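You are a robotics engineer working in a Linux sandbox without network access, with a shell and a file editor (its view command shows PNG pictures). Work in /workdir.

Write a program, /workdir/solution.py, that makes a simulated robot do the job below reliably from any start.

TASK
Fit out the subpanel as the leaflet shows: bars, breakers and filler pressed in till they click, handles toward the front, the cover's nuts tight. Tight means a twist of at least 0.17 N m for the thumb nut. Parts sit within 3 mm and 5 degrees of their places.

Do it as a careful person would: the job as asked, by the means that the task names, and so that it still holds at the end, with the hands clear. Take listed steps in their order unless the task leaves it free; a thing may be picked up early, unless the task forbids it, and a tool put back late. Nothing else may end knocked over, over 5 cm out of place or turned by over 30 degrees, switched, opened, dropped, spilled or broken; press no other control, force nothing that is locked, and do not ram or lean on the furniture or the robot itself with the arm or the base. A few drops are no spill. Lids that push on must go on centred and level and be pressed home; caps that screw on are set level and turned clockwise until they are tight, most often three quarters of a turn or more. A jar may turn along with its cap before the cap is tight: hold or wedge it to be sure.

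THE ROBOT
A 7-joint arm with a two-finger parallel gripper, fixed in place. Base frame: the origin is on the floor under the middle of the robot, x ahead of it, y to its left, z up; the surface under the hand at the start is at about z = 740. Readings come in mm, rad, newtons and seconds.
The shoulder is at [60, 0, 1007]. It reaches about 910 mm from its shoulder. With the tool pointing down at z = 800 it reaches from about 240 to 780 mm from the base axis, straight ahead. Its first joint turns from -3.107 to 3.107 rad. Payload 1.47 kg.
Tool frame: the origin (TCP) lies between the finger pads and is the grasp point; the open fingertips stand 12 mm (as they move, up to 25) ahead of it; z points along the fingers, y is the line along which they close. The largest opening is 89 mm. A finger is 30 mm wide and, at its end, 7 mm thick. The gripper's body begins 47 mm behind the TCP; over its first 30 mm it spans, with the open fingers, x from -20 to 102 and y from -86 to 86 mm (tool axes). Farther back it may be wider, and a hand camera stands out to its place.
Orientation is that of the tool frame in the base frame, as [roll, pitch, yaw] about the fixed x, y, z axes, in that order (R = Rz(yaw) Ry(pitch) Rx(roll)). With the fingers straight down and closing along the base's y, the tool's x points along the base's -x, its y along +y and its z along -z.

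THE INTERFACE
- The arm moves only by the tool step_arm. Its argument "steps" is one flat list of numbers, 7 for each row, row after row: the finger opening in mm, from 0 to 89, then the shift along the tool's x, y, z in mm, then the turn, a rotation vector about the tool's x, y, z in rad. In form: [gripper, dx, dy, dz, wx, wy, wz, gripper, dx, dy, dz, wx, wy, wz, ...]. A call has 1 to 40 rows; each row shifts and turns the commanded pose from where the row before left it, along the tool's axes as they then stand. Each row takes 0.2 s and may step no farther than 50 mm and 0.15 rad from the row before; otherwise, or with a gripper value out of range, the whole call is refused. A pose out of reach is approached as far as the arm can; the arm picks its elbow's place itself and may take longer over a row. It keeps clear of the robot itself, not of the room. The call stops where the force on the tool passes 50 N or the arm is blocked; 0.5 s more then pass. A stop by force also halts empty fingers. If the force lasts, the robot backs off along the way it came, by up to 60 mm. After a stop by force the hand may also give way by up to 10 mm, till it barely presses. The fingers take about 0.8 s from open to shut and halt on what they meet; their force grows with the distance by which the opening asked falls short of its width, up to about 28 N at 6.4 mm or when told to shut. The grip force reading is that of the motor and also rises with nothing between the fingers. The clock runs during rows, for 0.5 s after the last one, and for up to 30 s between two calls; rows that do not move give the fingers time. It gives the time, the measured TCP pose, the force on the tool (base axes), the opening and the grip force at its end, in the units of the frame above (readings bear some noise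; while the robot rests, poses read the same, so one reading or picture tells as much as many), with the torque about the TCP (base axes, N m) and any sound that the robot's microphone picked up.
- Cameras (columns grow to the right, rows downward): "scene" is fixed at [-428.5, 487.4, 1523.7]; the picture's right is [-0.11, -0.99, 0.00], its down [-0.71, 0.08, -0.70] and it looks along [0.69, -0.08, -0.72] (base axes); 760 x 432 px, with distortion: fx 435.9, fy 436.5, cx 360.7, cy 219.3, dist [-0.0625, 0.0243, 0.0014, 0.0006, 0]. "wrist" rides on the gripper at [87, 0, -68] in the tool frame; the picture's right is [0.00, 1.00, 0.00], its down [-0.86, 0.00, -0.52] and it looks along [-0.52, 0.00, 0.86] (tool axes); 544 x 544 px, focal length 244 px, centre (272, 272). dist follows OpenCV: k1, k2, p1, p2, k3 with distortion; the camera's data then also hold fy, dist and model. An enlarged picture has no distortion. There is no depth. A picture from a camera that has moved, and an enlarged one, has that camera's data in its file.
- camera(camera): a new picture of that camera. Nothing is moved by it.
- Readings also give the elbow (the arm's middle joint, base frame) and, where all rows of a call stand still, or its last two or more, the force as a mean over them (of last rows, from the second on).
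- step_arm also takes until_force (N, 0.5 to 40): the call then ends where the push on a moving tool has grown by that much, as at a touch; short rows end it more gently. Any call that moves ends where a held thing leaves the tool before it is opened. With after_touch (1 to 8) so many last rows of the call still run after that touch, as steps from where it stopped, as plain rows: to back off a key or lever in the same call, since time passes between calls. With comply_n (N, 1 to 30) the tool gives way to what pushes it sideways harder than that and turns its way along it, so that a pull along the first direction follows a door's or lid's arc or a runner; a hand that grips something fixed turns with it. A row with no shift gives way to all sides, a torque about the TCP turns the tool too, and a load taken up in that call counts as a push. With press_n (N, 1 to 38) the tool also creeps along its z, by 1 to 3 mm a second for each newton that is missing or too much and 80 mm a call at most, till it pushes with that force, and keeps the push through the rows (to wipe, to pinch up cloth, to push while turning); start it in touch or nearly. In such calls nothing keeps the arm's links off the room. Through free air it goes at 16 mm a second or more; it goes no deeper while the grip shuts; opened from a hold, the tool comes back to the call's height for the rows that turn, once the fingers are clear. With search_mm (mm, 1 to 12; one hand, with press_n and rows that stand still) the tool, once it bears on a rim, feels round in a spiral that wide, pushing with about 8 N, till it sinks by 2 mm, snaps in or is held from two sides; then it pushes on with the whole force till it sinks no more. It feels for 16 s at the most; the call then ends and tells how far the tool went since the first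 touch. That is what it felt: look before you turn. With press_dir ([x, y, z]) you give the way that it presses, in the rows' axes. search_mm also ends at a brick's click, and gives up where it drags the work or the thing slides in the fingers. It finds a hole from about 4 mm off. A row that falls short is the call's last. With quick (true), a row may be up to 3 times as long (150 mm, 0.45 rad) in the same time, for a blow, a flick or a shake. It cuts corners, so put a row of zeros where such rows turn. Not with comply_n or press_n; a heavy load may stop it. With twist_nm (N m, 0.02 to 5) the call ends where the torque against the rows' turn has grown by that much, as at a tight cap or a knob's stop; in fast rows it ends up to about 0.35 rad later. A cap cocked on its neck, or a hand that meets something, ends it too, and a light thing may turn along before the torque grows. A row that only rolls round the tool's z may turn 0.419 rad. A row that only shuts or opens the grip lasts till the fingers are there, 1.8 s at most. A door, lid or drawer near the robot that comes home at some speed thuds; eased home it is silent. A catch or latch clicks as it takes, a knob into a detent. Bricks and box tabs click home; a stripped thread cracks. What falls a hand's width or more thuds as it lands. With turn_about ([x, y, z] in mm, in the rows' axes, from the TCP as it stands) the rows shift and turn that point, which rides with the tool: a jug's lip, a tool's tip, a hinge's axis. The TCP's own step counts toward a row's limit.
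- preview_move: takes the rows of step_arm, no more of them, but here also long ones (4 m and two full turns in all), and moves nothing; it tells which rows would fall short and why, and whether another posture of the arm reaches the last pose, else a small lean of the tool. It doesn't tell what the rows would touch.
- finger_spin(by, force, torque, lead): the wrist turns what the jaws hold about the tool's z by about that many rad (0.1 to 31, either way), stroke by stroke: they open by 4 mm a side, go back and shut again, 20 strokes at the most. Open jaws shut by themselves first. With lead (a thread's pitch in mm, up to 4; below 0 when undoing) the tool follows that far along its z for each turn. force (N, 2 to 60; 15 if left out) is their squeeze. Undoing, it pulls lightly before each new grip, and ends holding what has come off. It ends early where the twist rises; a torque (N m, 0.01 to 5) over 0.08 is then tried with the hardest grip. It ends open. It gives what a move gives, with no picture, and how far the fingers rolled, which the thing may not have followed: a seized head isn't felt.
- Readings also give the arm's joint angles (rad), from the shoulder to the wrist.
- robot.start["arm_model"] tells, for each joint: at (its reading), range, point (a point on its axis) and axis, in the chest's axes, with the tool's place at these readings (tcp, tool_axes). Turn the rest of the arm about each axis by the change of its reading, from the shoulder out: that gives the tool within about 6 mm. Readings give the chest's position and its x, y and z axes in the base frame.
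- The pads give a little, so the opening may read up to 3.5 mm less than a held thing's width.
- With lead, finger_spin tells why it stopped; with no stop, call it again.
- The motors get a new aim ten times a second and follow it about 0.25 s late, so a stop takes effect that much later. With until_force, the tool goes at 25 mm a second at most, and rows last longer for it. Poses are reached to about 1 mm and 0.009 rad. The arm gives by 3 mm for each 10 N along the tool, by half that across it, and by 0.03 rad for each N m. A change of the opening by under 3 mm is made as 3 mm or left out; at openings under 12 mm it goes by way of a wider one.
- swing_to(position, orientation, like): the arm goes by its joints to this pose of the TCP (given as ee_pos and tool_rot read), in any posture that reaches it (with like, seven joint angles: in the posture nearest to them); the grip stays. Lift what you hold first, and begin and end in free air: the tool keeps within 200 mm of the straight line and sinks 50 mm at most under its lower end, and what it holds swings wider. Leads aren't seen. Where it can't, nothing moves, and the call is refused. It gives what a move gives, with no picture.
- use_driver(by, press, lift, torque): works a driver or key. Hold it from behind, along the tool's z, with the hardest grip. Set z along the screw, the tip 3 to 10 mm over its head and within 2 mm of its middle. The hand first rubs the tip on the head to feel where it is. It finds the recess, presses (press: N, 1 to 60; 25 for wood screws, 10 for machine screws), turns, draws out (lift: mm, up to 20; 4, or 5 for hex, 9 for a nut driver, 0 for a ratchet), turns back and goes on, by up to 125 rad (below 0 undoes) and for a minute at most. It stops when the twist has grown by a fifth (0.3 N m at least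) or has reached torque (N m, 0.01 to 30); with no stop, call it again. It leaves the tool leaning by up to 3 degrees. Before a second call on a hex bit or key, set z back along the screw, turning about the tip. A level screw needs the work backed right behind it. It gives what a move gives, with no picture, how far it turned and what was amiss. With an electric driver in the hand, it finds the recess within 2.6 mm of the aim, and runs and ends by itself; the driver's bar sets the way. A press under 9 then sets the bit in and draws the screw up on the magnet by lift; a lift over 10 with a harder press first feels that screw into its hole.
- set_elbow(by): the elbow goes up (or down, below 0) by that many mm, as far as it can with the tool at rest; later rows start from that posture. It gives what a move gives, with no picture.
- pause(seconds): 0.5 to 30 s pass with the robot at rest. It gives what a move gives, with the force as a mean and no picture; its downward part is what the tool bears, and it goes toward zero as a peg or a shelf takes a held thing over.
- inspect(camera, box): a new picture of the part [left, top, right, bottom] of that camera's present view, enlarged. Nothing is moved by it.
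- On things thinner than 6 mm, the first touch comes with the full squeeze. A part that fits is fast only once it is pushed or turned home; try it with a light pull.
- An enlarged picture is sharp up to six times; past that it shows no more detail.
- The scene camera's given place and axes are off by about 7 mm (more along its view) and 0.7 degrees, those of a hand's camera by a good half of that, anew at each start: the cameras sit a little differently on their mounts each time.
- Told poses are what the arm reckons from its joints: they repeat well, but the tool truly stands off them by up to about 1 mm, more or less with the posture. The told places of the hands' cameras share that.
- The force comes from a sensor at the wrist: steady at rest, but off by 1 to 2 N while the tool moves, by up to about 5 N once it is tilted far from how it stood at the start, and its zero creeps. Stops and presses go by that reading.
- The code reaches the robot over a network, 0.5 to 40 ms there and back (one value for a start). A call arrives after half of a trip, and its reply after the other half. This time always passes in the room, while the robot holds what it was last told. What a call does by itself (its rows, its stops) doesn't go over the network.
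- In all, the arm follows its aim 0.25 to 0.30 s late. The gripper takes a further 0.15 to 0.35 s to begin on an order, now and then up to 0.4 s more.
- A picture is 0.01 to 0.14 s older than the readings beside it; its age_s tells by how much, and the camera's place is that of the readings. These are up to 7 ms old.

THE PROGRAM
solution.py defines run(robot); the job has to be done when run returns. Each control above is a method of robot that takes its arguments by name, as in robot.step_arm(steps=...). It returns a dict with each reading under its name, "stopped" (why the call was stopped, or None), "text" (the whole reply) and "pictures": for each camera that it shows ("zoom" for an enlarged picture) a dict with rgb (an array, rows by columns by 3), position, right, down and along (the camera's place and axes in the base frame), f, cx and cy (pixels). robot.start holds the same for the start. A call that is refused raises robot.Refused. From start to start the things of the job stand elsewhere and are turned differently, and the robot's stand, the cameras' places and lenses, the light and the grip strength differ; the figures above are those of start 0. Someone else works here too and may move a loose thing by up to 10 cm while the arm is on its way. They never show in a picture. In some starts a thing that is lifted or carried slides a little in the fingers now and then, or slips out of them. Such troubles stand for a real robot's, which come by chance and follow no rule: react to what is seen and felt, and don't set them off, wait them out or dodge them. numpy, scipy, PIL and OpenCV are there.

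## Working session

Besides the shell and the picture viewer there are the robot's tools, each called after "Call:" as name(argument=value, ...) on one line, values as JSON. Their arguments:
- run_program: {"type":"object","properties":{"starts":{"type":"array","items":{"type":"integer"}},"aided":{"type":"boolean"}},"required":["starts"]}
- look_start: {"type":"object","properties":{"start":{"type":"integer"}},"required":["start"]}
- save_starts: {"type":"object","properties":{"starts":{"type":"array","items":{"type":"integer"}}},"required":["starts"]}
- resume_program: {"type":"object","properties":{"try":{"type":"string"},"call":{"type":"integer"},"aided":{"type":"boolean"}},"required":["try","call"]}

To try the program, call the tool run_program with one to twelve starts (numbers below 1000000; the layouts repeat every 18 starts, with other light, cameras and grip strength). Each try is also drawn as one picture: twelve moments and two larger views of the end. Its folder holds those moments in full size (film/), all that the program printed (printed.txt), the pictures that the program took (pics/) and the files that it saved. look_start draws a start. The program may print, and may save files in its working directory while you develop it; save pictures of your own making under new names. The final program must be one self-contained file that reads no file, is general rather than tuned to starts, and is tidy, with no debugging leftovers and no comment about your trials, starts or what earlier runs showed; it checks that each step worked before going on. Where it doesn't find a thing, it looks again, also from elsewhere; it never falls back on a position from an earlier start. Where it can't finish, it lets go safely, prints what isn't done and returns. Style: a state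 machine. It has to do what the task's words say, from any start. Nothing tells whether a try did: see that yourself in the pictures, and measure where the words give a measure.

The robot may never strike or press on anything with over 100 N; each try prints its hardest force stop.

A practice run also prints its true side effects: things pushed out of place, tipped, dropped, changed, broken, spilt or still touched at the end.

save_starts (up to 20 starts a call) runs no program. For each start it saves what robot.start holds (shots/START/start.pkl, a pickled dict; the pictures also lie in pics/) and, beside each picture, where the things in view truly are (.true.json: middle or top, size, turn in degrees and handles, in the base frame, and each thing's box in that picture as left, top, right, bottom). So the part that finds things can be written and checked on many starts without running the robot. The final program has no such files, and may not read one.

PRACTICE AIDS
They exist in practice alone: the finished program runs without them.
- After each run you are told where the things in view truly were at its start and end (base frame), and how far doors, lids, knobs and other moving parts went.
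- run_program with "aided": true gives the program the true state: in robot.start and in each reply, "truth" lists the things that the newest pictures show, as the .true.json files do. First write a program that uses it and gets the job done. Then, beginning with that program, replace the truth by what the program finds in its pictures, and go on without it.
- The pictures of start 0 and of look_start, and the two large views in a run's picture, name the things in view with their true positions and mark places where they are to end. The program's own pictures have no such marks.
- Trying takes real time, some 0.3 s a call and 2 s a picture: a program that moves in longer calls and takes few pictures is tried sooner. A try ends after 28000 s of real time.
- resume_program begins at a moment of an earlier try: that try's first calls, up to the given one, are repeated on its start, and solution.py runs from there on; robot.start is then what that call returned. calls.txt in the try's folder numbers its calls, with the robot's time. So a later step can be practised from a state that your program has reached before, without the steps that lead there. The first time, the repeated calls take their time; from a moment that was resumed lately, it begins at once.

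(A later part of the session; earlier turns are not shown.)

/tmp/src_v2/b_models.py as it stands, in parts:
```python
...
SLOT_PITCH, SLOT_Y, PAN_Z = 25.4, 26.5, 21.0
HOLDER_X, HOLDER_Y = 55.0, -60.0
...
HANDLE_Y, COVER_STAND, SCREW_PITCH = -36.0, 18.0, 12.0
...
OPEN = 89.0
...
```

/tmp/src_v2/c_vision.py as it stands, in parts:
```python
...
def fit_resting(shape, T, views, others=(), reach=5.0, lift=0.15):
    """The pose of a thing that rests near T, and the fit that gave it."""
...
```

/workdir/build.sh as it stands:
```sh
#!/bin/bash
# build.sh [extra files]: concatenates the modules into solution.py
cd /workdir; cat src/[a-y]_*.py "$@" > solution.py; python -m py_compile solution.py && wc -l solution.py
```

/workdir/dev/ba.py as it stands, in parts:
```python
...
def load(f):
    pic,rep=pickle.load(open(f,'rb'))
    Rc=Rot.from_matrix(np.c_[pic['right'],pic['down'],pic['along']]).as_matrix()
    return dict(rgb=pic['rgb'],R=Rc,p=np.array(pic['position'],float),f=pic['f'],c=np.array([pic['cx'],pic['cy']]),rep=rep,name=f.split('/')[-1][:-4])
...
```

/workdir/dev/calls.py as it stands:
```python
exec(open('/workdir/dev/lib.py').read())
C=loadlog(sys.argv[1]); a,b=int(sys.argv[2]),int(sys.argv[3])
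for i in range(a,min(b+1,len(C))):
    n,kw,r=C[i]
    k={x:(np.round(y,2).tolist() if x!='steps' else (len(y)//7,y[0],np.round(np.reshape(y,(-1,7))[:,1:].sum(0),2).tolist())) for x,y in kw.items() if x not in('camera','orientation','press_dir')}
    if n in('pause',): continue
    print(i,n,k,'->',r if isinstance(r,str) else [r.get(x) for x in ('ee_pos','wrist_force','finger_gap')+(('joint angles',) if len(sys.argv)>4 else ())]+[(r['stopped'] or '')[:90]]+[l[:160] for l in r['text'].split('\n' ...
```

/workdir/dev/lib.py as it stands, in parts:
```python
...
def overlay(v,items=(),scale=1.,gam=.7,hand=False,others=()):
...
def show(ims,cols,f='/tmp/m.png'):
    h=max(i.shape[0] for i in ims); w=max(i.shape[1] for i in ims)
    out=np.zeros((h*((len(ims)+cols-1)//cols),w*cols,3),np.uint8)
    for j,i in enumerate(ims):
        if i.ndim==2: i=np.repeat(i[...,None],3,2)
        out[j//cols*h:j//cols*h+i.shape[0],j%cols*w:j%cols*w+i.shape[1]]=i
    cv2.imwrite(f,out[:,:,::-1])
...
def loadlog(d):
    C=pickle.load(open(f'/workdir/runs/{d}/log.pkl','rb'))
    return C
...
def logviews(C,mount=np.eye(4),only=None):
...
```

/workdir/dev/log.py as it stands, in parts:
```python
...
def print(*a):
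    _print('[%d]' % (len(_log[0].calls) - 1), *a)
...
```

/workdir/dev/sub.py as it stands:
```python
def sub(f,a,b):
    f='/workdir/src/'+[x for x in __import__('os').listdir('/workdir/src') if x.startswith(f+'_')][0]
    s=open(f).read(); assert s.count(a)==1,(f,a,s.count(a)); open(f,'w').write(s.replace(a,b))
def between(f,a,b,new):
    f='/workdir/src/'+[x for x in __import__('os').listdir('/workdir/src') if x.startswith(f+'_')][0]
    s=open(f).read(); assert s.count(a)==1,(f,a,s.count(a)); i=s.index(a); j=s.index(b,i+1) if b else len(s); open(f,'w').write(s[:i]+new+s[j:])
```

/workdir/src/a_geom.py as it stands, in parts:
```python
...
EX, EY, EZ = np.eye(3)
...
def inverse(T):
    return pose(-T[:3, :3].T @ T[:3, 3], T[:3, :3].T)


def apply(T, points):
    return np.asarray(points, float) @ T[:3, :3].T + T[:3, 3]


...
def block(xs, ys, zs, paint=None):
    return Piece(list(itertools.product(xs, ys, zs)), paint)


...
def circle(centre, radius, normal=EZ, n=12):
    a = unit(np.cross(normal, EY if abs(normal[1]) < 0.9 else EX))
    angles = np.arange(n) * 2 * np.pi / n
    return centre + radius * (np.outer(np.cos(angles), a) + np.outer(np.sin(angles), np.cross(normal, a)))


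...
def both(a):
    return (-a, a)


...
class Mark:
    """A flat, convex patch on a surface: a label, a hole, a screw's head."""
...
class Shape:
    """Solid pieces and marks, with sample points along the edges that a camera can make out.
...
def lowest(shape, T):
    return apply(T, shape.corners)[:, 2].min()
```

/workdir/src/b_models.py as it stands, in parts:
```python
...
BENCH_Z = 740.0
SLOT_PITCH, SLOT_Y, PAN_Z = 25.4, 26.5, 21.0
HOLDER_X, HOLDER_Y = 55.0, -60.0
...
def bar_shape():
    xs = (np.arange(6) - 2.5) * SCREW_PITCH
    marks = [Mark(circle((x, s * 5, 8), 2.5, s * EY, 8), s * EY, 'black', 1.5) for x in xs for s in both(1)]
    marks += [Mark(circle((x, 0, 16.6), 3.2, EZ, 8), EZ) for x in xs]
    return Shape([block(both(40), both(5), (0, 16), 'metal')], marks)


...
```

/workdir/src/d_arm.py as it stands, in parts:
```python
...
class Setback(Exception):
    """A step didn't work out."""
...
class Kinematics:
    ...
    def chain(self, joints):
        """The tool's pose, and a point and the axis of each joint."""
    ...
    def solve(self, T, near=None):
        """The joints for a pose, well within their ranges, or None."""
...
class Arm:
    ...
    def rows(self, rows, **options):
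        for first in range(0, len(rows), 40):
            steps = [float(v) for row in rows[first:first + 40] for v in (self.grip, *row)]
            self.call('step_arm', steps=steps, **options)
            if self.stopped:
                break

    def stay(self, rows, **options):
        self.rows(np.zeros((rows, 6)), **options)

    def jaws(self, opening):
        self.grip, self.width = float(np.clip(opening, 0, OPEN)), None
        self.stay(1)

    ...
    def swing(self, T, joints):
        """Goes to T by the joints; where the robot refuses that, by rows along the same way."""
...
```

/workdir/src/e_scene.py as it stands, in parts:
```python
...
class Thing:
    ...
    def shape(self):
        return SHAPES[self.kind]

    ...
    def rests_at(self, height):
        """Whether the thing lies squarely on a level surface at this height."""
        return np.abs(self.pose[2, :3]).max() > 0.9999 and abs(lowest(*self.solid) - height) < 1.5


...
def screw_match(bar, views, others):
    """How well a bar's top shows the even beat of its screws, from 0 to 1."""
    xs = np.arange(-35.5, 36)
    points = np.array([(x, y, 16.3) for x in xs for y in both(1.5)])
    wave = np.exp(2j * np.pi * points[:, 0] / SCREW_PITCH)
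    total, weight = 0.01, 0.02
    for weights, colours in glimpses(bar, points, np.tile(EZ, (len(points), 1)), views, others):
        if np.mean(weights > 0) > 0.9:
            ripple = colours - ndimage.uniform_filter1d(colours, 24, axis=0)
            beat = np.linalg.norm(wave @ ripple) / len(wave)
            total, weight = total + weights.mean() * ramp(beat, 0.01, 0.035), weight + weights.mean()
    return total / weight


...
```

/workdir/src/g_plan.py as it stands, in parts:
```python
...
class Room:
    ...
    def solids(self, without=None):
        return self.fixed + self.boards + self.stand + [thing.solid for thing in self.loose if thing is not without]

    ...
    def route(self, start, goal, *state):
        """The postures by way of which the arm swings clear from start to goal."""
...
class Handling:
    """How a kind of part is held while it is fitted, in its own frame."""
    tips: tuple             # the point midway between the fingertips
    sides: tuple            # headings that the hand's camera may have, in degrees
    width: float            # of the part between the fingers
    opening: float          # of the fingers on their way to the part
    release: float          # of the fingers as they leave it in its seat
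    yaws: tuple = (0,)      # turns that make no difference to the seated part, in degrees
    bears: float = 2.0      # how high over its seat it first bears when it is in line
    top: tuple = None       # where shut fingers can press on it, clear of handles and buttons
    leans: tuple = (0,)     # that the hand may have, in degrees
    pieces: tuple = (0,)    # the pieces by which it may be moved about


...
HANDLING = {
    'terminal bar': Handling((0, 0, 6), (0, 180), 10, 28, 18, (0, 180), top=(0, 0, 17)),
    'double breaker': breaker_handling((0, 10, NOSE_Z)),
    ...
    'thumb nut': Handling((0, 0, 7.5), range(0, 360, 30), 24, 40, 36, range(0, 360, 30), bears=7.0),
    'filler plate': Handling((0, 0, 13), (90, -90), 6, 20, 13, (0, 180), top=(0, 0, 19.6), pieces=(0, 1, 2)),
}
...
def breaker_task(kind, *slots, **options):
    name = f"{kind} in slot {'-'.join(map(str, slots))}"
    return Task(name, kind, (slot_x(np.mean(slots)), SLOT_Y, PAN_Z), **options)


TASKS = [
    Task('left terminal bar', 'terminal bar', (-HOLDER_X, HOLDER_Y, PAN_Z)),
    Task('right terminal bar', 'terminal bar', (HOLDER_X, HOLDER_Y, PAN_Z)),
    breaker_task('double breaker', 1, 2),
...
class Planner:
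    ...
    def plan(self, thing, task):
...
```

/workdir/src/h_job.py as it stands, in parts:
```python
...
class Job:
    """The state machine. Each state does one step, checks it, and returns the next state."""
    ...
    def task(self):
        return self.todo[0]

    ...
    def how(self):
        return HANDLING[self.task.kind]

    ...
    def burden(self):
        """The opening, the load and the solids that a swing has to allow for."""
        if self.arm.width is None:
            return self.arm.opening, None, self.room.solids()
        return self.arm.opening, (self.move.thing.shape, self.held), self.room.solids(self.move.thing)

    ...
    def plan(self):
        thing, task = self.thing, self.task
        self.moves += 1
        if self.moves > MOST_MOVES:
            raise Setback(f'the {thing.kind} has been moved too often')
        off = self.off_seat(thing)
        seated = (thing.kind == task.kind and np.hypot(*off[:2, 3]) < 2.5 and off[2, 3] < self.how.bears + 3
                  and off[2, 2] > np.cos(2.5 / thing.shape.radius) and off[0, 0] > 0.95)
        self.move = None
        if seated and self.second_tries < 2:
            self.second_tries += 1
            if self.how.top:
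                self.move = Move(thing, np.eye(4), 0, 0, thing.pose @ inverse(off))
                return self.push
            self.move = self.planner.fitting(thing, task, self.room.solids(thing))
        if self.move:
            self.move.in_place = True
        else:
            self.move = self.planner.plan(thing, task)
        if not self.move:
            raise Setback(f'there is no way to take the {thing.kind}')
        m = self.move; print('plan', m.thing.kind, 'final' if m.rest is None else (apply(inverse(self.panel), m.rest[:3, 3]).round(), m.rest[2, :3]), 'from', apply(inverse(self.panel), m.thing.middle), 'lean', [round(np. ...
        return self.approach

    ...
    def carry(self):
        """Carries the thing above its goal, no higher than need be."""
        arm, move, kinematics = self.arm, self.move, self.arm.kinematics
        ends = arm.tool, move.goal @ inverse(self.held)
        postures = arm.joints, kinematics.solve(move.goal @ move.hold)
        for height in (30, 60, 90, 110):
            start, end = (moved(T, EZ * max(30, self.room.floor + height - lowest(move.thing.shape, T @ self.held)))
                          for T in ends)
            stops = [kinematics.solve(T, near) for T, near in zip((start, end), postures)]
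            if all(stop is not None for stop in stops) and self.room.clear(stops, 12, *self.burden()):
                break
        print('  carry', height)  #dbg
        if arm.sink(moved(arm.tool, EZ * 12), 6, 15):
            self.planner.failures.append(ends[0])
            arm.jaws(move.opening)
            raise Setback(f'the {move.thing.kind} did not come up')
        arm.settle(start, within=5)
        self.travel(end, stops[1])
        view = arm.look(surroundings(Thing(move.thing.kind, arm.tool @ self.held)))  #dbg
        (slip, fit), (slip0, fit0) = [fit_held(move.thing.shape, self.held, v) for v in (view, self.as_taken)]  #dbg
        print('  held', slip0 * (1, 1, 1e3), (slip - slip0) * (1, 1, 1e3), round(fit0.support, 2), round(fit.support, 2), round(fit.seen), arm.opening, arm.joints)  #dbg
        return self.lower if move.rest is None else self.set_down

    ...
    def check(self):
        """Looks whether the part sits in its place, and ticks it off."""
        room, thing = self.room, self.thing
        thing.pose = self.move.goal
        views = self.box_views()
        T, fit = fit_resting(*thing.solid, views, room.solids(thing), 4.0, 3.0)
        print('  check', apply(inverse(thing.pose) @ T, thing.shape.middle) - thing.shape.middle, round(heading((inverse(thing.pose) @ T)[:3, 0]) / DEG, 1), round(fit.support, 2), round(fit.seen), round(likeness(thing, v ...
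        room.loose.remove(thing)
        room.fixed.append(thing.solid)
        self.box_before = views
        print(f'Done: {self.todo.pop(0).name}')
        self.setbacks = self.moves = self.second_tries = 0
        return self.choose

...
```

View /workdir/runs/018_start6/film.png

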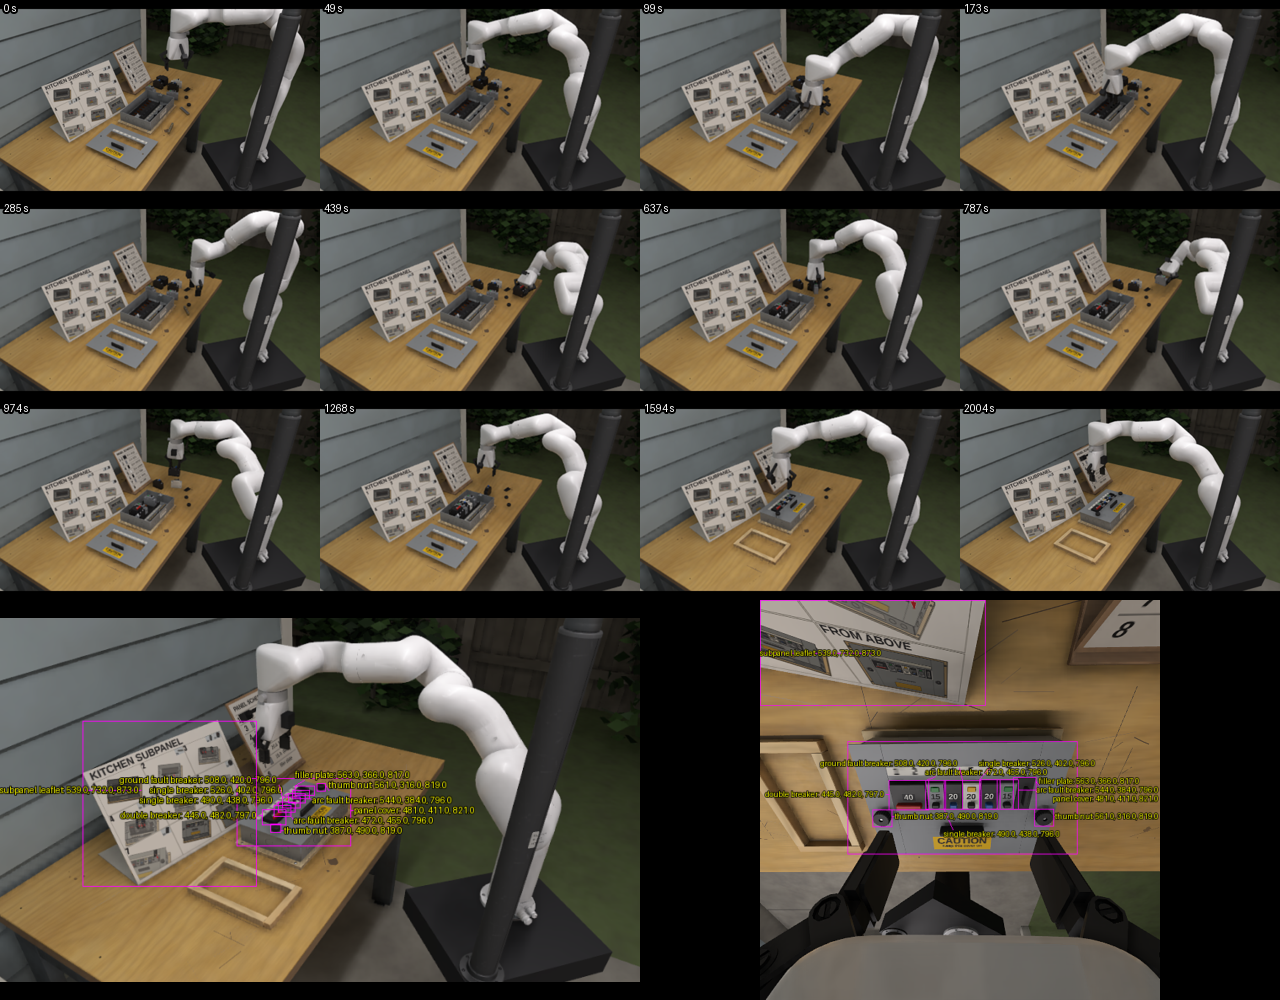

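```bash
cd /workdir; python dev/calls.py 018_start6 470 481 | cut -c1-330; python dev/calls.py 018_start10 462 467 | cut -c1-330; cat > /tmp/t.py <<'EOF'
exec(open('/workdir/dev/lib.py').read())
import re
data=[]
for d in ('018_start6','018_start10'):
    C=loadlog(d); P,M=pickle.load(open(glob.glob(f'runs/{d}/ref*.pkl')[0],'rb'))
    for f in glob.glob(f'runs/{d}/plan*.pkl'):
        n=int(re.findall(r'plan(\d+)',f)[0]); s=pickle.load(open(f,'rb')); k,T=s['loose'][s['thing']]
        if 'bar' in k: data.append((T,logviews(C,M,range(n-8,n+4)),P[2,3]))
def bar(h,sz,hz,r=3.2):
    xs = (np.arange(6) - 2.5) * SCREW_PITCH
    marks = [Mark(circle((x, s * 5, hz), 2.5, s * EY, 8), s * EY, 'black', 1.5) for x in xs for s in both(1)]
    marks += [Mark(circle((x, 0, sz), r, EZ, 8), EZ) for x in xs]
    return Shape([block(both(40), both(5), (0, h), 'metal')], marks)
for a in ((16,16.6,8),(16,18,8),(17,18,8),(17,18,9),(18,18.5,9),(16,17.5,9),(17.5,18,9),(16,18,8,3.8)):
    sh=bar(*a); R=[]
    for T,V,fl in data:
        U,fit=fit_resting(sh,T,V,(),2.5,1.0); R.append((T[2,2],lowest(sh,U)-fl,fit.support))
    R=np.array(R); print(a,R[R[:,0]>.5].mean(0)[1:],R[R[:,0]<.5].mean(0)[1:])
T,V,fl=[x for x in data if x[0][2,2]>.5][1]; T2,V2,_=[x for x in data if x[0][2,2]<.5][0]
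show([overlay(V[-1],[],1),overlay(V2[-1],[],1)],2)
EOF
python /tmp/t.py
```

```text
470 step_arm {'steps': (1, 60.0, [-0.61, 0.65, 0.46, 0.0, 0.0, 0.0])} -> [[593.6, 211.1, 823.3], [0.1, 0.4, 0.0], 59.9, '']
471 step_arm {'steps': (1, 60.0, [0.69, -0.14, 0.35, 0.0, 0.0, 0.0])} -> [[594.1, 212.1, 822.5], [0.2, 0.4, -0.1], 59.9, '']
472 step_arm {'steps': (4, 60.0, [-0.34, -0.48, 11.56, -0.0, 0.01, 0.0]), 'until_force': 6} -> [[593.0, 211.2, 810.8], [0.0, 0.4, 0.7], 59.9, '']
473 step_arm {'steps': (1, 0.0, [0.0, 0.0, 0.0, 0.0, 0.0, 0.0])} -> [[593.1, 211.3, 811.1], [0.1, 0.2, 0.6], 41.9, '']
475 inspect {'box': [144, 181, 419, 456]} -> [None, None, None, '']
476 step_arm {'steps': (2, 0.0, [0.05, 0.02, -12.0, 0.0, 0.0, 0.0]), 'until_force': 15} -> [[592.8, 211.3, 822.4], [0.1, 0.3, -1.4], 41.9, '']
477 step_arm {'steps': (3, 0.0, [0.5, 0.45, -99.11, 0.0, -0.0, -0.0])} -> [[593.2, 211.9, 921.5], [0.1, 0.7, -1.3], 41.9, '']
478 swing_to {'position': [543.56, 383.6, 921.46], 'like': [0.67, 0.54, -0.0, 1.43, -0.0, 1.17, 1.46]} -> [[582.2, 281.4, 922.8], [-0.2, -0.3, 0.2], 26.5, 'the held thing left the tool; the commanded pose is now the measured one']
479 step_arm {'steps': (2, 0.0, [0.0, 0.0, 0.0, 0.0, 0.0, 0.0])} -> [[581.4, 281.2, 922.3], [0.4, 0.3, 0.1], 0.0, '']
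480 step_arm {'steps': (3, 0.0, [0.05, -0.0, -17.33, 0.0, 0.0, 0.0]), 'until_force': 12} -> [[581.3, 281.3, 939.6], [0.2, 0.2, 0.2], 0.0, '']
481 step_arm {'steps': (1, 89.0, [0.0, 0.0, 0.0, 0.0, 0.0, 0.0])} -> [[581.2, 281.2, 939.4], [0.5, 0.1, 0.2], 88.7, '']
462 inspect {'box': [129, 190, 406, 467]} -> [None, None, None, '']
463 step_arm {'steps': (3, 0.0, [-0.05, 0.04, -12.0, 0.0, 0.0, 0.0]), 'until_force': 15} -> [[456.6, 215.6, 823.1], [0.0, 0.2, -2.0], 41.9, '']
464 step_arm {'steps': (3, 0.0, [-0.7, 0.28, -99.46, -0.0, 0.0, -0.0])} -> [[455.3, 215.8, 922.1], [0.1, 0.3, -1.8], 41.9, '']
465 swing_to {'position': [334.28, 451.68, 922.44], 'like': [1.02, 0.23, 0.0, 1.88, 0.0, 1.03, 1.81]} -> [[334.9, 452.3, 923.8], [-0.1, 0.3, -0.5], 12.4, 'the held thing left the tool; the commanded pose is now the measured one']
466 step_arm {'steps': (2, 0.0, [0.0, 0.0, 0.0, 0.0, 0.0, 0.0])} -> [[334.9, 452.1, 923.6], [0.1, 0.3, -0.5], 0.0, '']
467 step_arm {'steps': (3, 0.0, [-0.07, 0.0, -16.66, 0.0, 0.0, 0.0]), 'until_force': 12} -> [[334.8, 451.8, 940.8], [0.1, 0.2, -0.4], 0.0, '']
(16, 16.6, 8) [1.451 0.736] [-0.227  0.544]
(16, 18, 8) [1.311 0.693] [-0.176  0.563]
(17, 18, 8) [0.885 0.707] [-0.317  0.572]
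(17, 18, 9) [0.489 0.746] [-0.439  0.639]
(18, 18.5, 9) [0.105 0.729] [-0.468  0.611]
(16, 17.5, 9) [0.759 0.715] [-0.175  0.549]
(17.5, 18, 9) [0.352 0.753] [-0.474  0.641]
(16, 18, 8, 3.8) [1.358 0.683] [-0.153  0.555]
```

View /tmp/m.png

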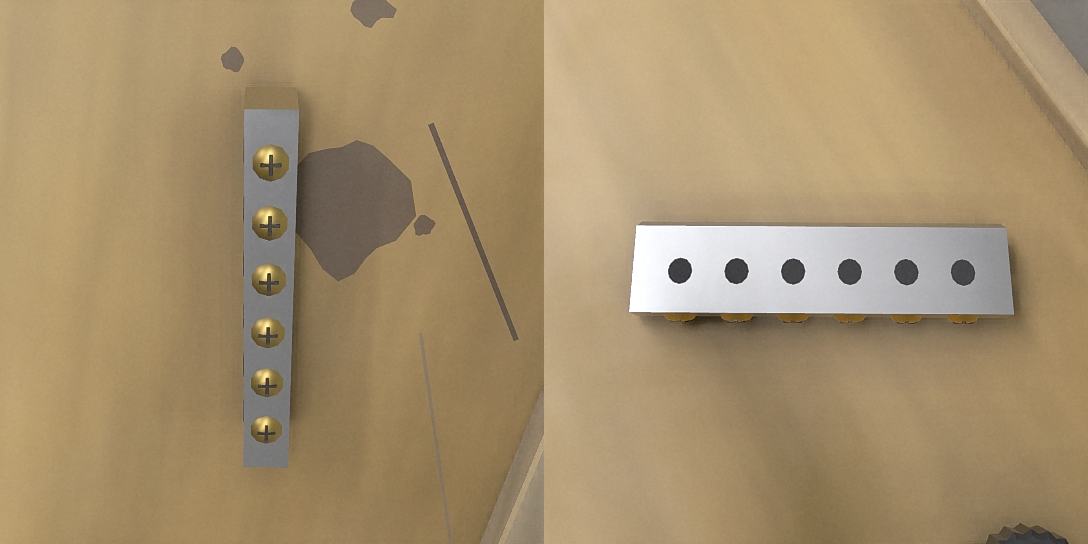

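```bash
cd /workdir; cat > /tmp/e.py <<'EOF'
exec(open('/workdir/dev/sub.py').read())
sub('b',"(x, s * 5, 8), 2.5","(x, s * 5, 9), 2.5")
sub('b',"(x, 0, 16.6), 3.2","(x, 0, 18.4), 3.4")
sub('b',"both(5), (0, 16), 'metal'","both(5), (0, 17.8), 'metal'")
sub('e',"(x, y, 16.3)","(x, y, 18.2)")
sub('e',"- height) < 1.5","- height) < 3.5")
sub('b',"SLOT_PITCH, SLOT_Y, PAN_Z = 25.4, 26.5, 21.0","SLOT_PITCH, SLOT_Y, PAN_Z, SEAT_Z = 25.4, 26.5, 21.0, 22.0")
sub('g',"(-HOLDER_X, HOLDER_Y, PAN_Z)","(-HOLDER_X, HOLDER_Y, SEAT_Z)")
sub('g',"(HOLDER_X, HOLDER_Y, PAN_Z)","(HOLDER_X, HOLDER_Y, SEAT_Z)")
sub('g',"SLOT_Y, PAN_Z), **options","SLOT_Y, SEAT_Z), **options")
sub('g',"Handling((0, 0, 6), (0, 180), 10, 28, 18, (0, 180), top=(0, 0, 17))","Handling((0, 0, 7.5), (0, 180), 10, 28, 18, (0, 180), top=(0, 0, 18))")
sub('g',"    bears: float = 2.0 ","    bears: float = 1.5 ")
sub('g',"'filler plate': Handling((0, 0, 13), (90, -90), 6, 20, 13, (0, 180), top","'filler plate': Handling((0, 0, 13), (90, -90), 6, 20, 13, (0, 180), 2.0, top")
sub('h',"for height in (30, 60, 90, 110):","for height in (30, 50, 70, 86, 100, 115):")
between('h',"        T, fit = fit_resting(*thing.solid, views, room.solids(thing), 4.0, 3.0)","        room.loose.remove(thing)",'''        T, fit = fit_resting(*thing.solid, views, room.solids(thing), 4.0, 3.0)
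        miss = apply(T, thing.shape.middle) - thing.middle
        print('  check', miss, round(fit.support, 2), round(fit.seen))  #dbg
        if fit.support < 0.25 or np.hypot(*miss[:2]) > 3 or miss[2] > 3.5:
            raise Setback(f'the {self.task.name} does not sit in its place')
''')
sub('h',"off[2, 3] < self.how.bears + 3","off[2, 3] < self.how.bears + 3.5")
EOF
python /tmp/e.py
cat > dev/inject.py <<'EOF'


# ---- dev: lets go of things in mid-carry
_P = {'terminal bar': .3, 'double breaker': .4, 'arc fault breaker': .4, 'single breaker': .55, 'ground fault breaker': .55, 'panel cover': .6, 'thumb nut': .6, 'filler plate': .7}
_travel, _count = Job.travel, Counter()
def _drop_travel(self, T, joints=None):
    arm = self.arm
    if not hasattr(self, 'dice'): self.dice = np.random.default_rng(int(abs(self.panel[0, 3]) * 1000) if self.planner else 0) if self.planner else None
    if self.planner and self.dice is None: self.dice = np.random.default_rng(int(abs(self.panel[0, 3]) * 1000))
    if arm.width and self.move.rest is None and _count[self.task.name] < 2 and self.dice.random() < _P[self.task.kind]:
        _count[self.task.name] += 1
        joints = arm.kinematics.solve(T) if joints is None else joints
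        way = [arm.joints, *self.room.route(arm.joints, joints, *self.burden()), joints]
        f = min(1, self.dice.uniform(*((0.1, 1.1) if self.task.kind == 'panel cover' else (0.55, 1.15))))
        for via in way[1:-1]: arm.swing(arm.kinematics.chain(via)[0], via)
        q = way[-2] + f * (way[-1] - way[-2]); here = arm.kinematics.chain(q)[0]
        arm.swing(here, q)
        d = inverse(here)[:3, :3] @ np.r_[self.dice.normal(size=2) * 3, 0]
        print('INJECT', self.task.name, round(f, 2), apply(inverse(self.panel), (arm.tool @ self.held)[:3, 3]).round())
        w, arm.width = arm.width, None
        arm.grip = min(OPEN, w + 8); arm.rows([np.r_[d, 0, 0, 0]] * 4); arm.stay(2); arm.jaws(0)
        raise Setback('injected')
    _travel(self, T, joints)
Job.travel = _drop_travel
EOF
cat > dev/sum.sh <<'EOF'
#!/bin/bash
# sum.sh RUNPREFIX [pattern]
for d in /workdir/runs/$1*; do echo == $(basename $d); grep -E "${2:-INJECT|Setback|seek|oddit|Not done|fitted out|Traceback|Error|refused}" $d/printed.txt | grep -v injected | sed -E 's/np.float64|array//g; s/ +/ /g; s/(seek [^]]*\] \[[^]]*\][^]]*\]).*/\1/; s/[()]//g; s/\.,/,/g' | cut -c1-${3:-150}; done
EOF
chmod +x dev/sum.sh; ./build.sh dev/log.py dev/inject.py
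```

```text
2207 solution.py
```

Call:
run_program(starts=[2,3,5])

```text
start 2: the program ran to its end; ended at 2230 s after 1516 calls; force stops 0; side effects: none; picture: runs/019_start2/film.png
truly, at the start (base frame, mm): panel cover middle [110.0, 598.0, 769.0], turned -135.0 degrees; terminal bar middle [134.0, 394.0, 745.0], turned 135.0 degrees; terminal bar middle [315.0, 200.0, 745.0], turned 33.0 degrees; double breaker middle [653.0, 177.0, 774.0], turned -25.0 degrees; arc fault breaker middle [430.0, 191.0, 774.0], turned -46.0 degrees; single breaker middle [570.0, 233.0, 752.0], turned 9.0 degrees; ground fault breaker middle [585.0, 88.0, 774.0], turned -54.0 degrees; single breaker middle [506.0, 166.0, 774.0], turned -45.0 degrees; arc fault breaker middle [545.0, 359.0, 774.0], turned -10.0 degrees; filler plate middle [501.0, 67.0, 750.0], turned -132.0 degrees; thumb nut middle [267.0, 250.0, 747.0], turned -26.0 degrees; thumb nut middle [382.0, 73.0, 747.0], turned -33.0 degrees
truly, at the end (base frame, mm): panel cover middle [110.0, 598.0, 769.0], turned -135.0 degrees; terminal bar middle [258.0, 407.0, 771.0], turned -45.0 degrees; terminal bar middle [336.0, 329.0, 771.0], turned -45.0 degrees; double breaker middle [375.0, 329.0, 797.0], turned -48.0 degrees; arc fault breaker middle [430.0, 191.0, 774.0], turned -46.0 degrees; single breaker middle [570.0, 233.0, 752.0], turned 9.0 degrees; ground fault breaker middle [585.0, 88.0, 774.0], turned -54.0 degrees; single breaker middle [506.0, 166.0, 774.0], turned -45.0 degrees; arc fault breaker middle [545.0, 359.0, 774.0], turned -10.0 degrees; filler plate middle [501.0, 67.0, 750.0], turned -132.0 degrees; thumb nut middle [267.0, 250.0, 747.0], turned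 -26.0 degrees; thumb nut middle [382.0, 73.0, 747.0], turned -33.0 degrees; subpanel leaflet middle [433.0, 710.0, 873.0], turned -48.0 degrees
 -0.36, -0.93])), (np.float64(0.14), array([375., 329., 796.]), array([ 0.05, -0.37, -0.93]))]
[1241]   oddities [array([ -80., -160.]), array([-344., -227.])]
[1253]   seek ['double breaker'] []
[1265]   seek ['double breaker'] [(np.float64(0.03), array([-106.,  476.,  774.]), array([-0.06,  0.  ,  1.  ])), (np.float64(0.03), array([-103.,  474.,  775.]), array([-0.06, -0.01,  1.  ]))]
[1277]   seek ['double breaker'] []
[1277] Setback in choose: no double breaker is in sight
[1307] survey 9 2 9 of 10 ['double breaker']
[1320]   seek ['double breaker'] [(np.float64(0.15), array([375., 329., 796.]), array([-0.05,  0.38, -0.92])), (np.float64(0.1), array([368., 342., 804.]), array([-0.92,  0.37,  0.12]))]
[1320]   oddities [array([ -79., -160.]), array([-309., -225.]), array([-590.,  286.])]
[1332]   seek ['double breaker'] []
[1344]   seek ['double breaker'] [(np.float64(0.02), array([-88., 440., 772.]), array([-0.01,  0.04,  1.  ])), (np.float64(0.02), array([-99., 436., 787.]), array([-0.87, -0.3 ,  0.39]))]
[1344]   seek ['double breaker'] []
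[1356]   seek ['double breaker'] []
[1356] Setback in choose: no double breaker is in sight
[1386] survey 9 2 9 of 10 ['double breaker']
[1399]   seek ['double breaker'] [(np.float64(0.14), array([375., 330., 796.]), array([ 0.05, -0.38, -0.93])), (np.float64(0.14), array([375., 330., 796.]), array([-0.05,  0.38, -0.92]))]
[1399]   oddities [array([117., 315.]), array([ -81., -160.])]
[1411]   seek ['double breaker'] []
[1423]   seek ['double breaker'] []
[1435]   seek ['double breaker'] []
[1435] Setback in choose: no double breaker is in sight
[1465] survey 9 2 9 of 10 ['double breaker']
[1478]   seek ['double breaker'] [(np.float64(0.15), array([375., 330., 797.]), array([-0.06,  0.35, -0.94])), (np.float64(0.15), array([375., 330., 796.]), array([ 0.06, -0.35, -0.94]))]
[1478]   oddities [array([ -81., -160.]), array([-343., -233.])]
[1490]   seek ['double breaker'] []
[1502]   seek ['double breaker'] [(np.float64(0.03), array([-99., 468., 774.]), array([-0.05,  0.02,  1.  ])), (np.float64(0.03), array([-89., 459., 774.]), array([-0.04,  0.01,  1.  ]))]
[1514]   seek ['double breaker'] []
[1514] Setback in choose: no double breaker is in sight
[1516] Not done: double breaker in slot 1-2, arc fault breaker in slot 3, arc fault breaker in slot 7, single breaker in slot 4, ground fault breaker in slot 5, single breaker in slot 6, cover, left thumb nut, right thumb nut, filler in slot 8
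cpu 206 calls 1517 pics 414

start 3: the program ran to its end; ended at 927 s after 672 calls; force stops 0; side effects: none; picture: runs/019_start3/film.png
truly, at the start (base frame, mm): panel cover middle [180.0, 527.0, 769.0], turned -135.0 degrees; terminal bar middle [241.0, 273.0, 745.0], turned -98.0 degrees; terminal bar middle [320.0, 207.0, 745.0], turned -84.0 degrees; double breaker middle [756.0, 148.0, 774.0], turned -48.0 degrees; arc fault breaker middle [490.0, 150.0, 774.0], turned -56.0 degrees; single breaker middle [680.0, 192.0, 752.0], turned 147.0 degrees; ground fault breaker middle [641.0, 15.0, 752.0], turned -147.0 degrees; single breaker middle [562.0, 83.0, 774.0], turned -48.0 degrees; arc fault breaker middle [586.0, 223.0, 774.0], turned -53.0 degrees; filler plate middle [518.0, -27.0, 750.0], turned -178.0 degrees; thumb nut middle [405.0, 55.0, 747.0], turned -59.0 degrees; thumb nut middle [542.0, 127.0, 747.0], turned -50.0 degrees
truly, at the end (base frame, mm): panel cover middle [180.0, 527.0, 769.0], turned -135.0 degrees; terminal bar middle [346.0, 353.0, 760.0], turned 140.0 degrees; terminal bar middle [693.0, -113.0, 745.0], turned -40.0 degrees; double breaker middle [756.0, 148.0, 774.0], turned -48.0 degrees; arc fault breaker middle [490.0, 150.0, 774.0], turned -56.0 degrees; single breaker middle [680.0, 192.0, 752.0], turned 147.0 degrees; ground fault breaker middle [641.0, 15.0, 752.0], turned -147.0 degrees; single breaker middle [562.0, 83.0, 774.0], turned -48.0 degrees; arc fault breaker middle [586.0, 223.0, 774.0], turned -53.0 degrees; filler plate middle [518.0, -27.0, 750.0], turned -178.0 degrees; thumb nut middle [405.0, 55.0, 747.0], turned -59.0 degrees; thumb nut middle [542.0, 127.0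, 747.0], turned -50.0 degrees; subpanel leaflet middle [522.0, 635.0, 873.0], turned -40.0 degrees
rray([ 0.  ,  1.  , -0.06])), (np.float64(0.51), array([346., 353., 760.]), array([ 0.  ,  1.  , -0.07]))]
[370] Setback in plan: there is no way to take the terminal bar
[399] survey 9 2 11 of 12 ['terminal bar']
[412]   seek ['terminal bar'] [(np.float64(0.51), array([346., 353., 760.]), array([-0.  , -1.  , -0.09])), (np.float64(0.5), array([346., 353., 760.]), array([ 0.  ,  1.  , -0.09]))]
[413] Setback in plan: there is no way to take the terminal bar
[442] survey 9 2 11 of 12 ['terminal bar']
[455]   seek ['terminal bar'] [(np.float64(0.5), array([346., 353., 761.]), array([ 0.  ,  1.  , -0.07])), (np.float64(0.5), array([346., 353., 761.]), array([ 0.  ,  1.  , -0.06]))]
[456] Setback in plan: there is no way to take the terminal bar
[485] survey 9 2 11 of 12 ['terminal bar']
[498]   seek ['terminal bar'] [(np.float64(0.53), array([346., 353., 761.]), array([ 0.  ,  1.  , -0.04])), (np.float64(0.53), array([346., 353., 761.]), array([ 0.  ,  1.  , -0.03]))]
[499] Setback in plan: there is no way to take the terminal bar
[528] survey 9 2 11 of 12 ['terminal bar']
[541]   seek ['terminal bar'] [(np.float64(0.51), array([346., 353., 760.]), array([ 0.  ,  1.  , -0.08])), (np.float64(0.51), array([346., 353., 760.]), array([ 0.  ,  1.  , -0.07]))]
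[542] Setback in plan: there is no way to take the terminal bar
[571] survey 9 2 11 of 12 ['terminal bar']
[584]   seek ['terminal bar'] [(np.float64(0.57), array([346., 354., 760.]), array([ 0.,  1., -0.])), (np.float64(0.57), array([346., 354., 760.]), array([ 0.,  1., -0.]))]
[585] Setback in plan: there is no way to take the terminal bar
[614] survey 9 2 11 of 12 ['terminal bar']
[627]   seek ['terminal bar'] [(np.float64(0.57), array([346., 353., 760.]), array([ 0.  ,  1.  , -0.01])), (np.float64(0.57), array([346., 354., 760.]), array([0., 1., 0.]))]
[628] Setback in plan: there is no way to take the terminal bar
[657] survey 9 2 11 of 12 ['terminal bar']
[670]   seek ['terminal bar'] [(np.float64(0.51), array([346., 353., 761.]), array([ 0.  ,  1.  , -0.06])), (np.float64(0.51), array([346., 353., 761.]), array([ 0.  ,  1.  , -0.05]))]
[671] Setback in plan: there is no way to take the terminal bar
[672] Not done: left terminal bar, right terminal bar, double breaker in slot 1-2, arc fault breaker in slot 3, arc fault breaker in slot 7, single breaker in slot 4, ground fault breaker in slot 5, single breaker in slot 6, cover, left thumb nut, right thumb nut, filler in slot 8
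cpu 136 calls 673 pics 193

start 5: the program ran to its end; ended at 1062 s after 792 calls; force stops 0; side effects: none; picture: runs/019_start5/film.png
truly, at the start (base frame, mm): panel cover middle [180.0, 527.0, 769.0], turned -135.0 degrees; terminal bar middle [255.0, 231.0, 749.0], turned -35.0 degrees; terminal bar middle [358.0, 162.0, 745.0], turned -23.0 degrees; double breaker middle [713.0, 118.0, 774.0], turned -43.0 degrees; arc fault breaker middle [502.0, 139.0, 774.0], turned -74.0 degrees; single breaker middle [594.0, 251.0, 774.0], turned -43.0 degrees; ground fault breaker middle [656.0, 46.0, 752.0], turned 159.0 degrees; single breaker middle [564.0, 93.0, 774.0], turned -23.0 degrees; arc fault breaker middle [600.0, 188.0, 774.0], turned -49.0 degrees; filler plate middle [602.0, -47.0, 750.0], turned 56.0 degrees; thumb nut middle [426.0, 116.0, 747.0], turned -50.0 degrees; thumb nut middle [473.0, 48.0, 747.0], turned -18.0 degrees
truly, at the end (base frame, mm): panel cover middle [180.0, 527.0, 769.0], turned -135.0 degrees; terminal bar middle [329.0, 336.0, 771.0], turned -45.0 degrees; terminal bar middle [434.0, 258.0, 760.0], turned -48.0 degrees; double breaker middle [713.0, 118.0, 774.0], turned -43.0 degrees; arc fault breaker middle [671.0, -135.0, 774.0], turned 48.0 degrees; single breaker middle [714.0, -50.0, 774.0], turned 56.0 degrees; ground fault breaker middle [656.0, 46.0, 752.0], turned 159.0 degrees; single breaker middle [564.0, 93.0, 774.0], turned -23.0 degrees; arc fault breaker middle [600.0, 188.0, 774.0], turned -49.0 degrees; filler plate middle [602.0, -47.0, 750.0], turned 56.0 degrees; thumb nut middle [426.0, 116.0, 747.0], turned -50.0 degrees; thumb nut middle [473.0, 48.0, 747.0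], turned -18.0 degrees; subpanel leaflet middle [478.0, 670.0, 873.0], turned -39.0 degrees
(0.82), array([434., 260., 760.]), array([-0.,  1.,  0.])), (np.float64(0.82), array([434., 260., 760.]), array([-0.  ,  1.  ,  0.01]))]
[490] Setback in plan: there is no way to take the terminal bar
[519] survey 9 2 10 of 11 ['terminal bar']
[532]   seek ['terminal bar'] [(np.float64(0.7), array([434., 260., 760.]), array([-0.  , -1.  , -0.02])), (np.float64(0.7), array([434., 260., 760.]), array([-0.  , -1.  , -0.01]))]
[533] Setback in plan: there is no way to take the terminal bar
[562] survey 9 2 10 of 11 ['terminal bar']
[575]   seek ['terminal bar'] [(np.float64(0.74), array([434., 260., 760.]), array([-0.  ,  1.  ,  0.05])), (np.float64(0.73), array([434., 260., 760.]), array([-0.  ,  1.  ,  0.05]))]
[576] Setback in plan: there is no way to take the terminal bar
[605] survey 9 2 10 of 11 ['terminal bar']
[618]   seek ['terminal bar'] [(np.float64(0.76), array([434., 260., 760.]), array([0.  , 1.  , 0.01])), (np.float64(0.76), array([434., 260., 760.]), array([0.  , 1.  , 0.01]))]
[619] Setback in plan: there is no way to take the terminal bar
[648] survey 9 2 10 of 11 ['terminal bar']
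[661]   seek ['terminal bar'] [(np.float64(0.74), array([434., 260., 760.]), array([-0.,  1.,  0.])), (np.float64(0.74), array([434., 260., 760.]), array([-0.,  1.,  0.]))]
[662] Setback in plan: there is no way to take the terminal bar
[691] survey 9 2 10 of 11 ['terminal bar']
[704]   seek ['terminal bar'] [(np.float64(0.78), array([434., 260., 760.]), array([ 0.  ,  1.  , -0.01])), (np.float64(0.78), array([434., 260., 760.]), array([ 0.  ,  1.  , -0.01]))]
[705] Setback in plan: there is no way to take the terminal bar
[734] survey 9 2 10 of 11 ['terminal bar']
[747]   seek ['terminal bar'] [(np.float64(0.77), array([434., 260., 760.]), array([-0.  ,  1.  ,  0.04])), (np.float64(0.76), array([434., 260., 760.]), array([0.  , 1.  , 0.05]))]
[748] Setback in plan: there is no way to take the terminal bar
[777] survey 9 2 10 of 11 ['terminal bar']
[790]   seek ['terminal bar'] [(np.float64(0.77), array([434., 260., 760.]), array([-0.,  1., -0.])), (np.float64(0.77), array([434., 260., 760.]), array([-0., -1., -0.]))]
[791] Setback in plan: there is no way to take the terminal bar
[792] Not done: right terminal bar, double breaker in slot 1-2, arc fault breaker in slot 3, arc fault breaker in slot 7, single breaker in slot 4, ground fault breaker in slot 5, single breaker in slot 6, cover, left thumb nut, right thumb nut, filler in slot 8
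cpu 153 calls 793 pics 217
```

```bash
cd /workdir; for s in 2 3 5; do grep -E "INJECT|Setback|seek|plan " runs/019_start$s/printed.txt | head -9 | sed -E 's/np.float64|array//g; s/ +/ /g; s/[()]//g' | cut -c1-140; done; cat > /tmp/t.py <<'EOF'
exec(open('/workdir/dev/lib.py').read())
ims=[]
for d,n in (('019_start2',1320),('019_start3',412),('019_start5',532)):
    C=loadlog(d); P,M=pickle.load(open(glob.glob(f'runs/{d}/ref*.pkl')[0],'rb'))
    V=logviews(C,M,range(n-12,n+1)); ims+=[overlay(v,[],.8,.6) for v in V[1:4]]
show(ims,3)
EOF
python /tmp/t.py
```

```text
[79] plan terminal bar [ 493., -142., 5.], [-0., 1., 0.] from [ 131.35 -166.07 3.87] lean [0, 0] 18 32 False
[86] Setback in take: the hand met something at the terminal bar
[123] plan terminal bar [ 493., -142., 5.], [ 0., 1., -0.] from [ 101.23 -162.23 4.07] lean [0, 0] 18 26 False
[152] plan terminal bar [ 490., -150., 0.], [0., 0., 1.] from [ 489.97 -149.26 4.58] lean [15, -59] 80 89 False
[184] plan terminal bar final from [ 493.21 -150.42 8.47] lean [0, 0] 10 28 False
[197] INJECT left terminal bar 0.91 [ -9. -40. 101.]
[200] Setback in carry: injected
[243] seek ['terminal bar'] [0.54, [319., 389., 765.], [0., 0., 1.], 0.51, [318., 388., 765.], [ 0. , -0.14, 0.99]]
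[244] plan terminal bar [ 490., -150., 0.], [ 0., -0., 1.] from [ 0.61 -28.77 23.86] lean [-40, -40] 80 89 False
[82] plan terminal bar [ -50., -180., 0.], [ 0., -0., 1.] from [ -73.57 -166.38 4.15] lean [-60, 21] 80 89 False
[114] plan terminal bar final from [ -51.23 -181.76 8.82] lean [0, 0] 10 28 False
[126] INJECT left terminal bar 1 [-55. -60. 85.]
[129] Setback in carry: injected
[172] seek ['terminal bar'] [0.53, [346., 353., 760.], [0. , 1. , 0.01], 0.53, [346., 353., 760.], [0. , 1. , 0.02]]
[173] plan terminal bar [ 521., -129., 5.], [0., 1., 0.] from [ 29.73 -157.83 4.83] lean [0, 0] 18 32 False
[197] Setback in plan: there is no way to take the terminal bar
[240] seek ['terminal bar'] [0.52, [346., 353., 760.], [ 0. , 1. , -0.07], 0.52, [346., 353., 760.], [ 0. , 1. , -0.07]]
[241] Setback in plan: there is no way to take the terminal bar
[82] plan terminal bar final from [ -32.46 -185.96 8.78] lean [0, 0] 10 28 False
[90] Setback in take: the fingers did not close on the thing as they should
[127] plan terminal bar final from [-128.15 -160.93 8.88] lean [0, 0] 10 28 False
[179] plan terminal bar [ 340., -180., 0.], [0., 0., 1.] from [ 89.77 -162.57 4.19] lean [-50, 24] 80 89 False
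[206] plan terminal bar final from [ 337. -180.32 8.85] lean [0, 0] 10 28 False
[223] INJECT right terminal bar 0.9 [ 84. -62. 86.]
[226] Setback in carry: injected
[269] seek ['terminal bar'] [0.83, [434., 260., 760.], [0. , 1. , 0.06], 0.83, [434., 260., 760.], [0. , 1. , 0.01]]
[270] plan arc fault breaker [ 520., -150., 0.], [0., 0., 1.] from [206.76 -76.66 32.94] lean [0, 0] 25 39 False
```

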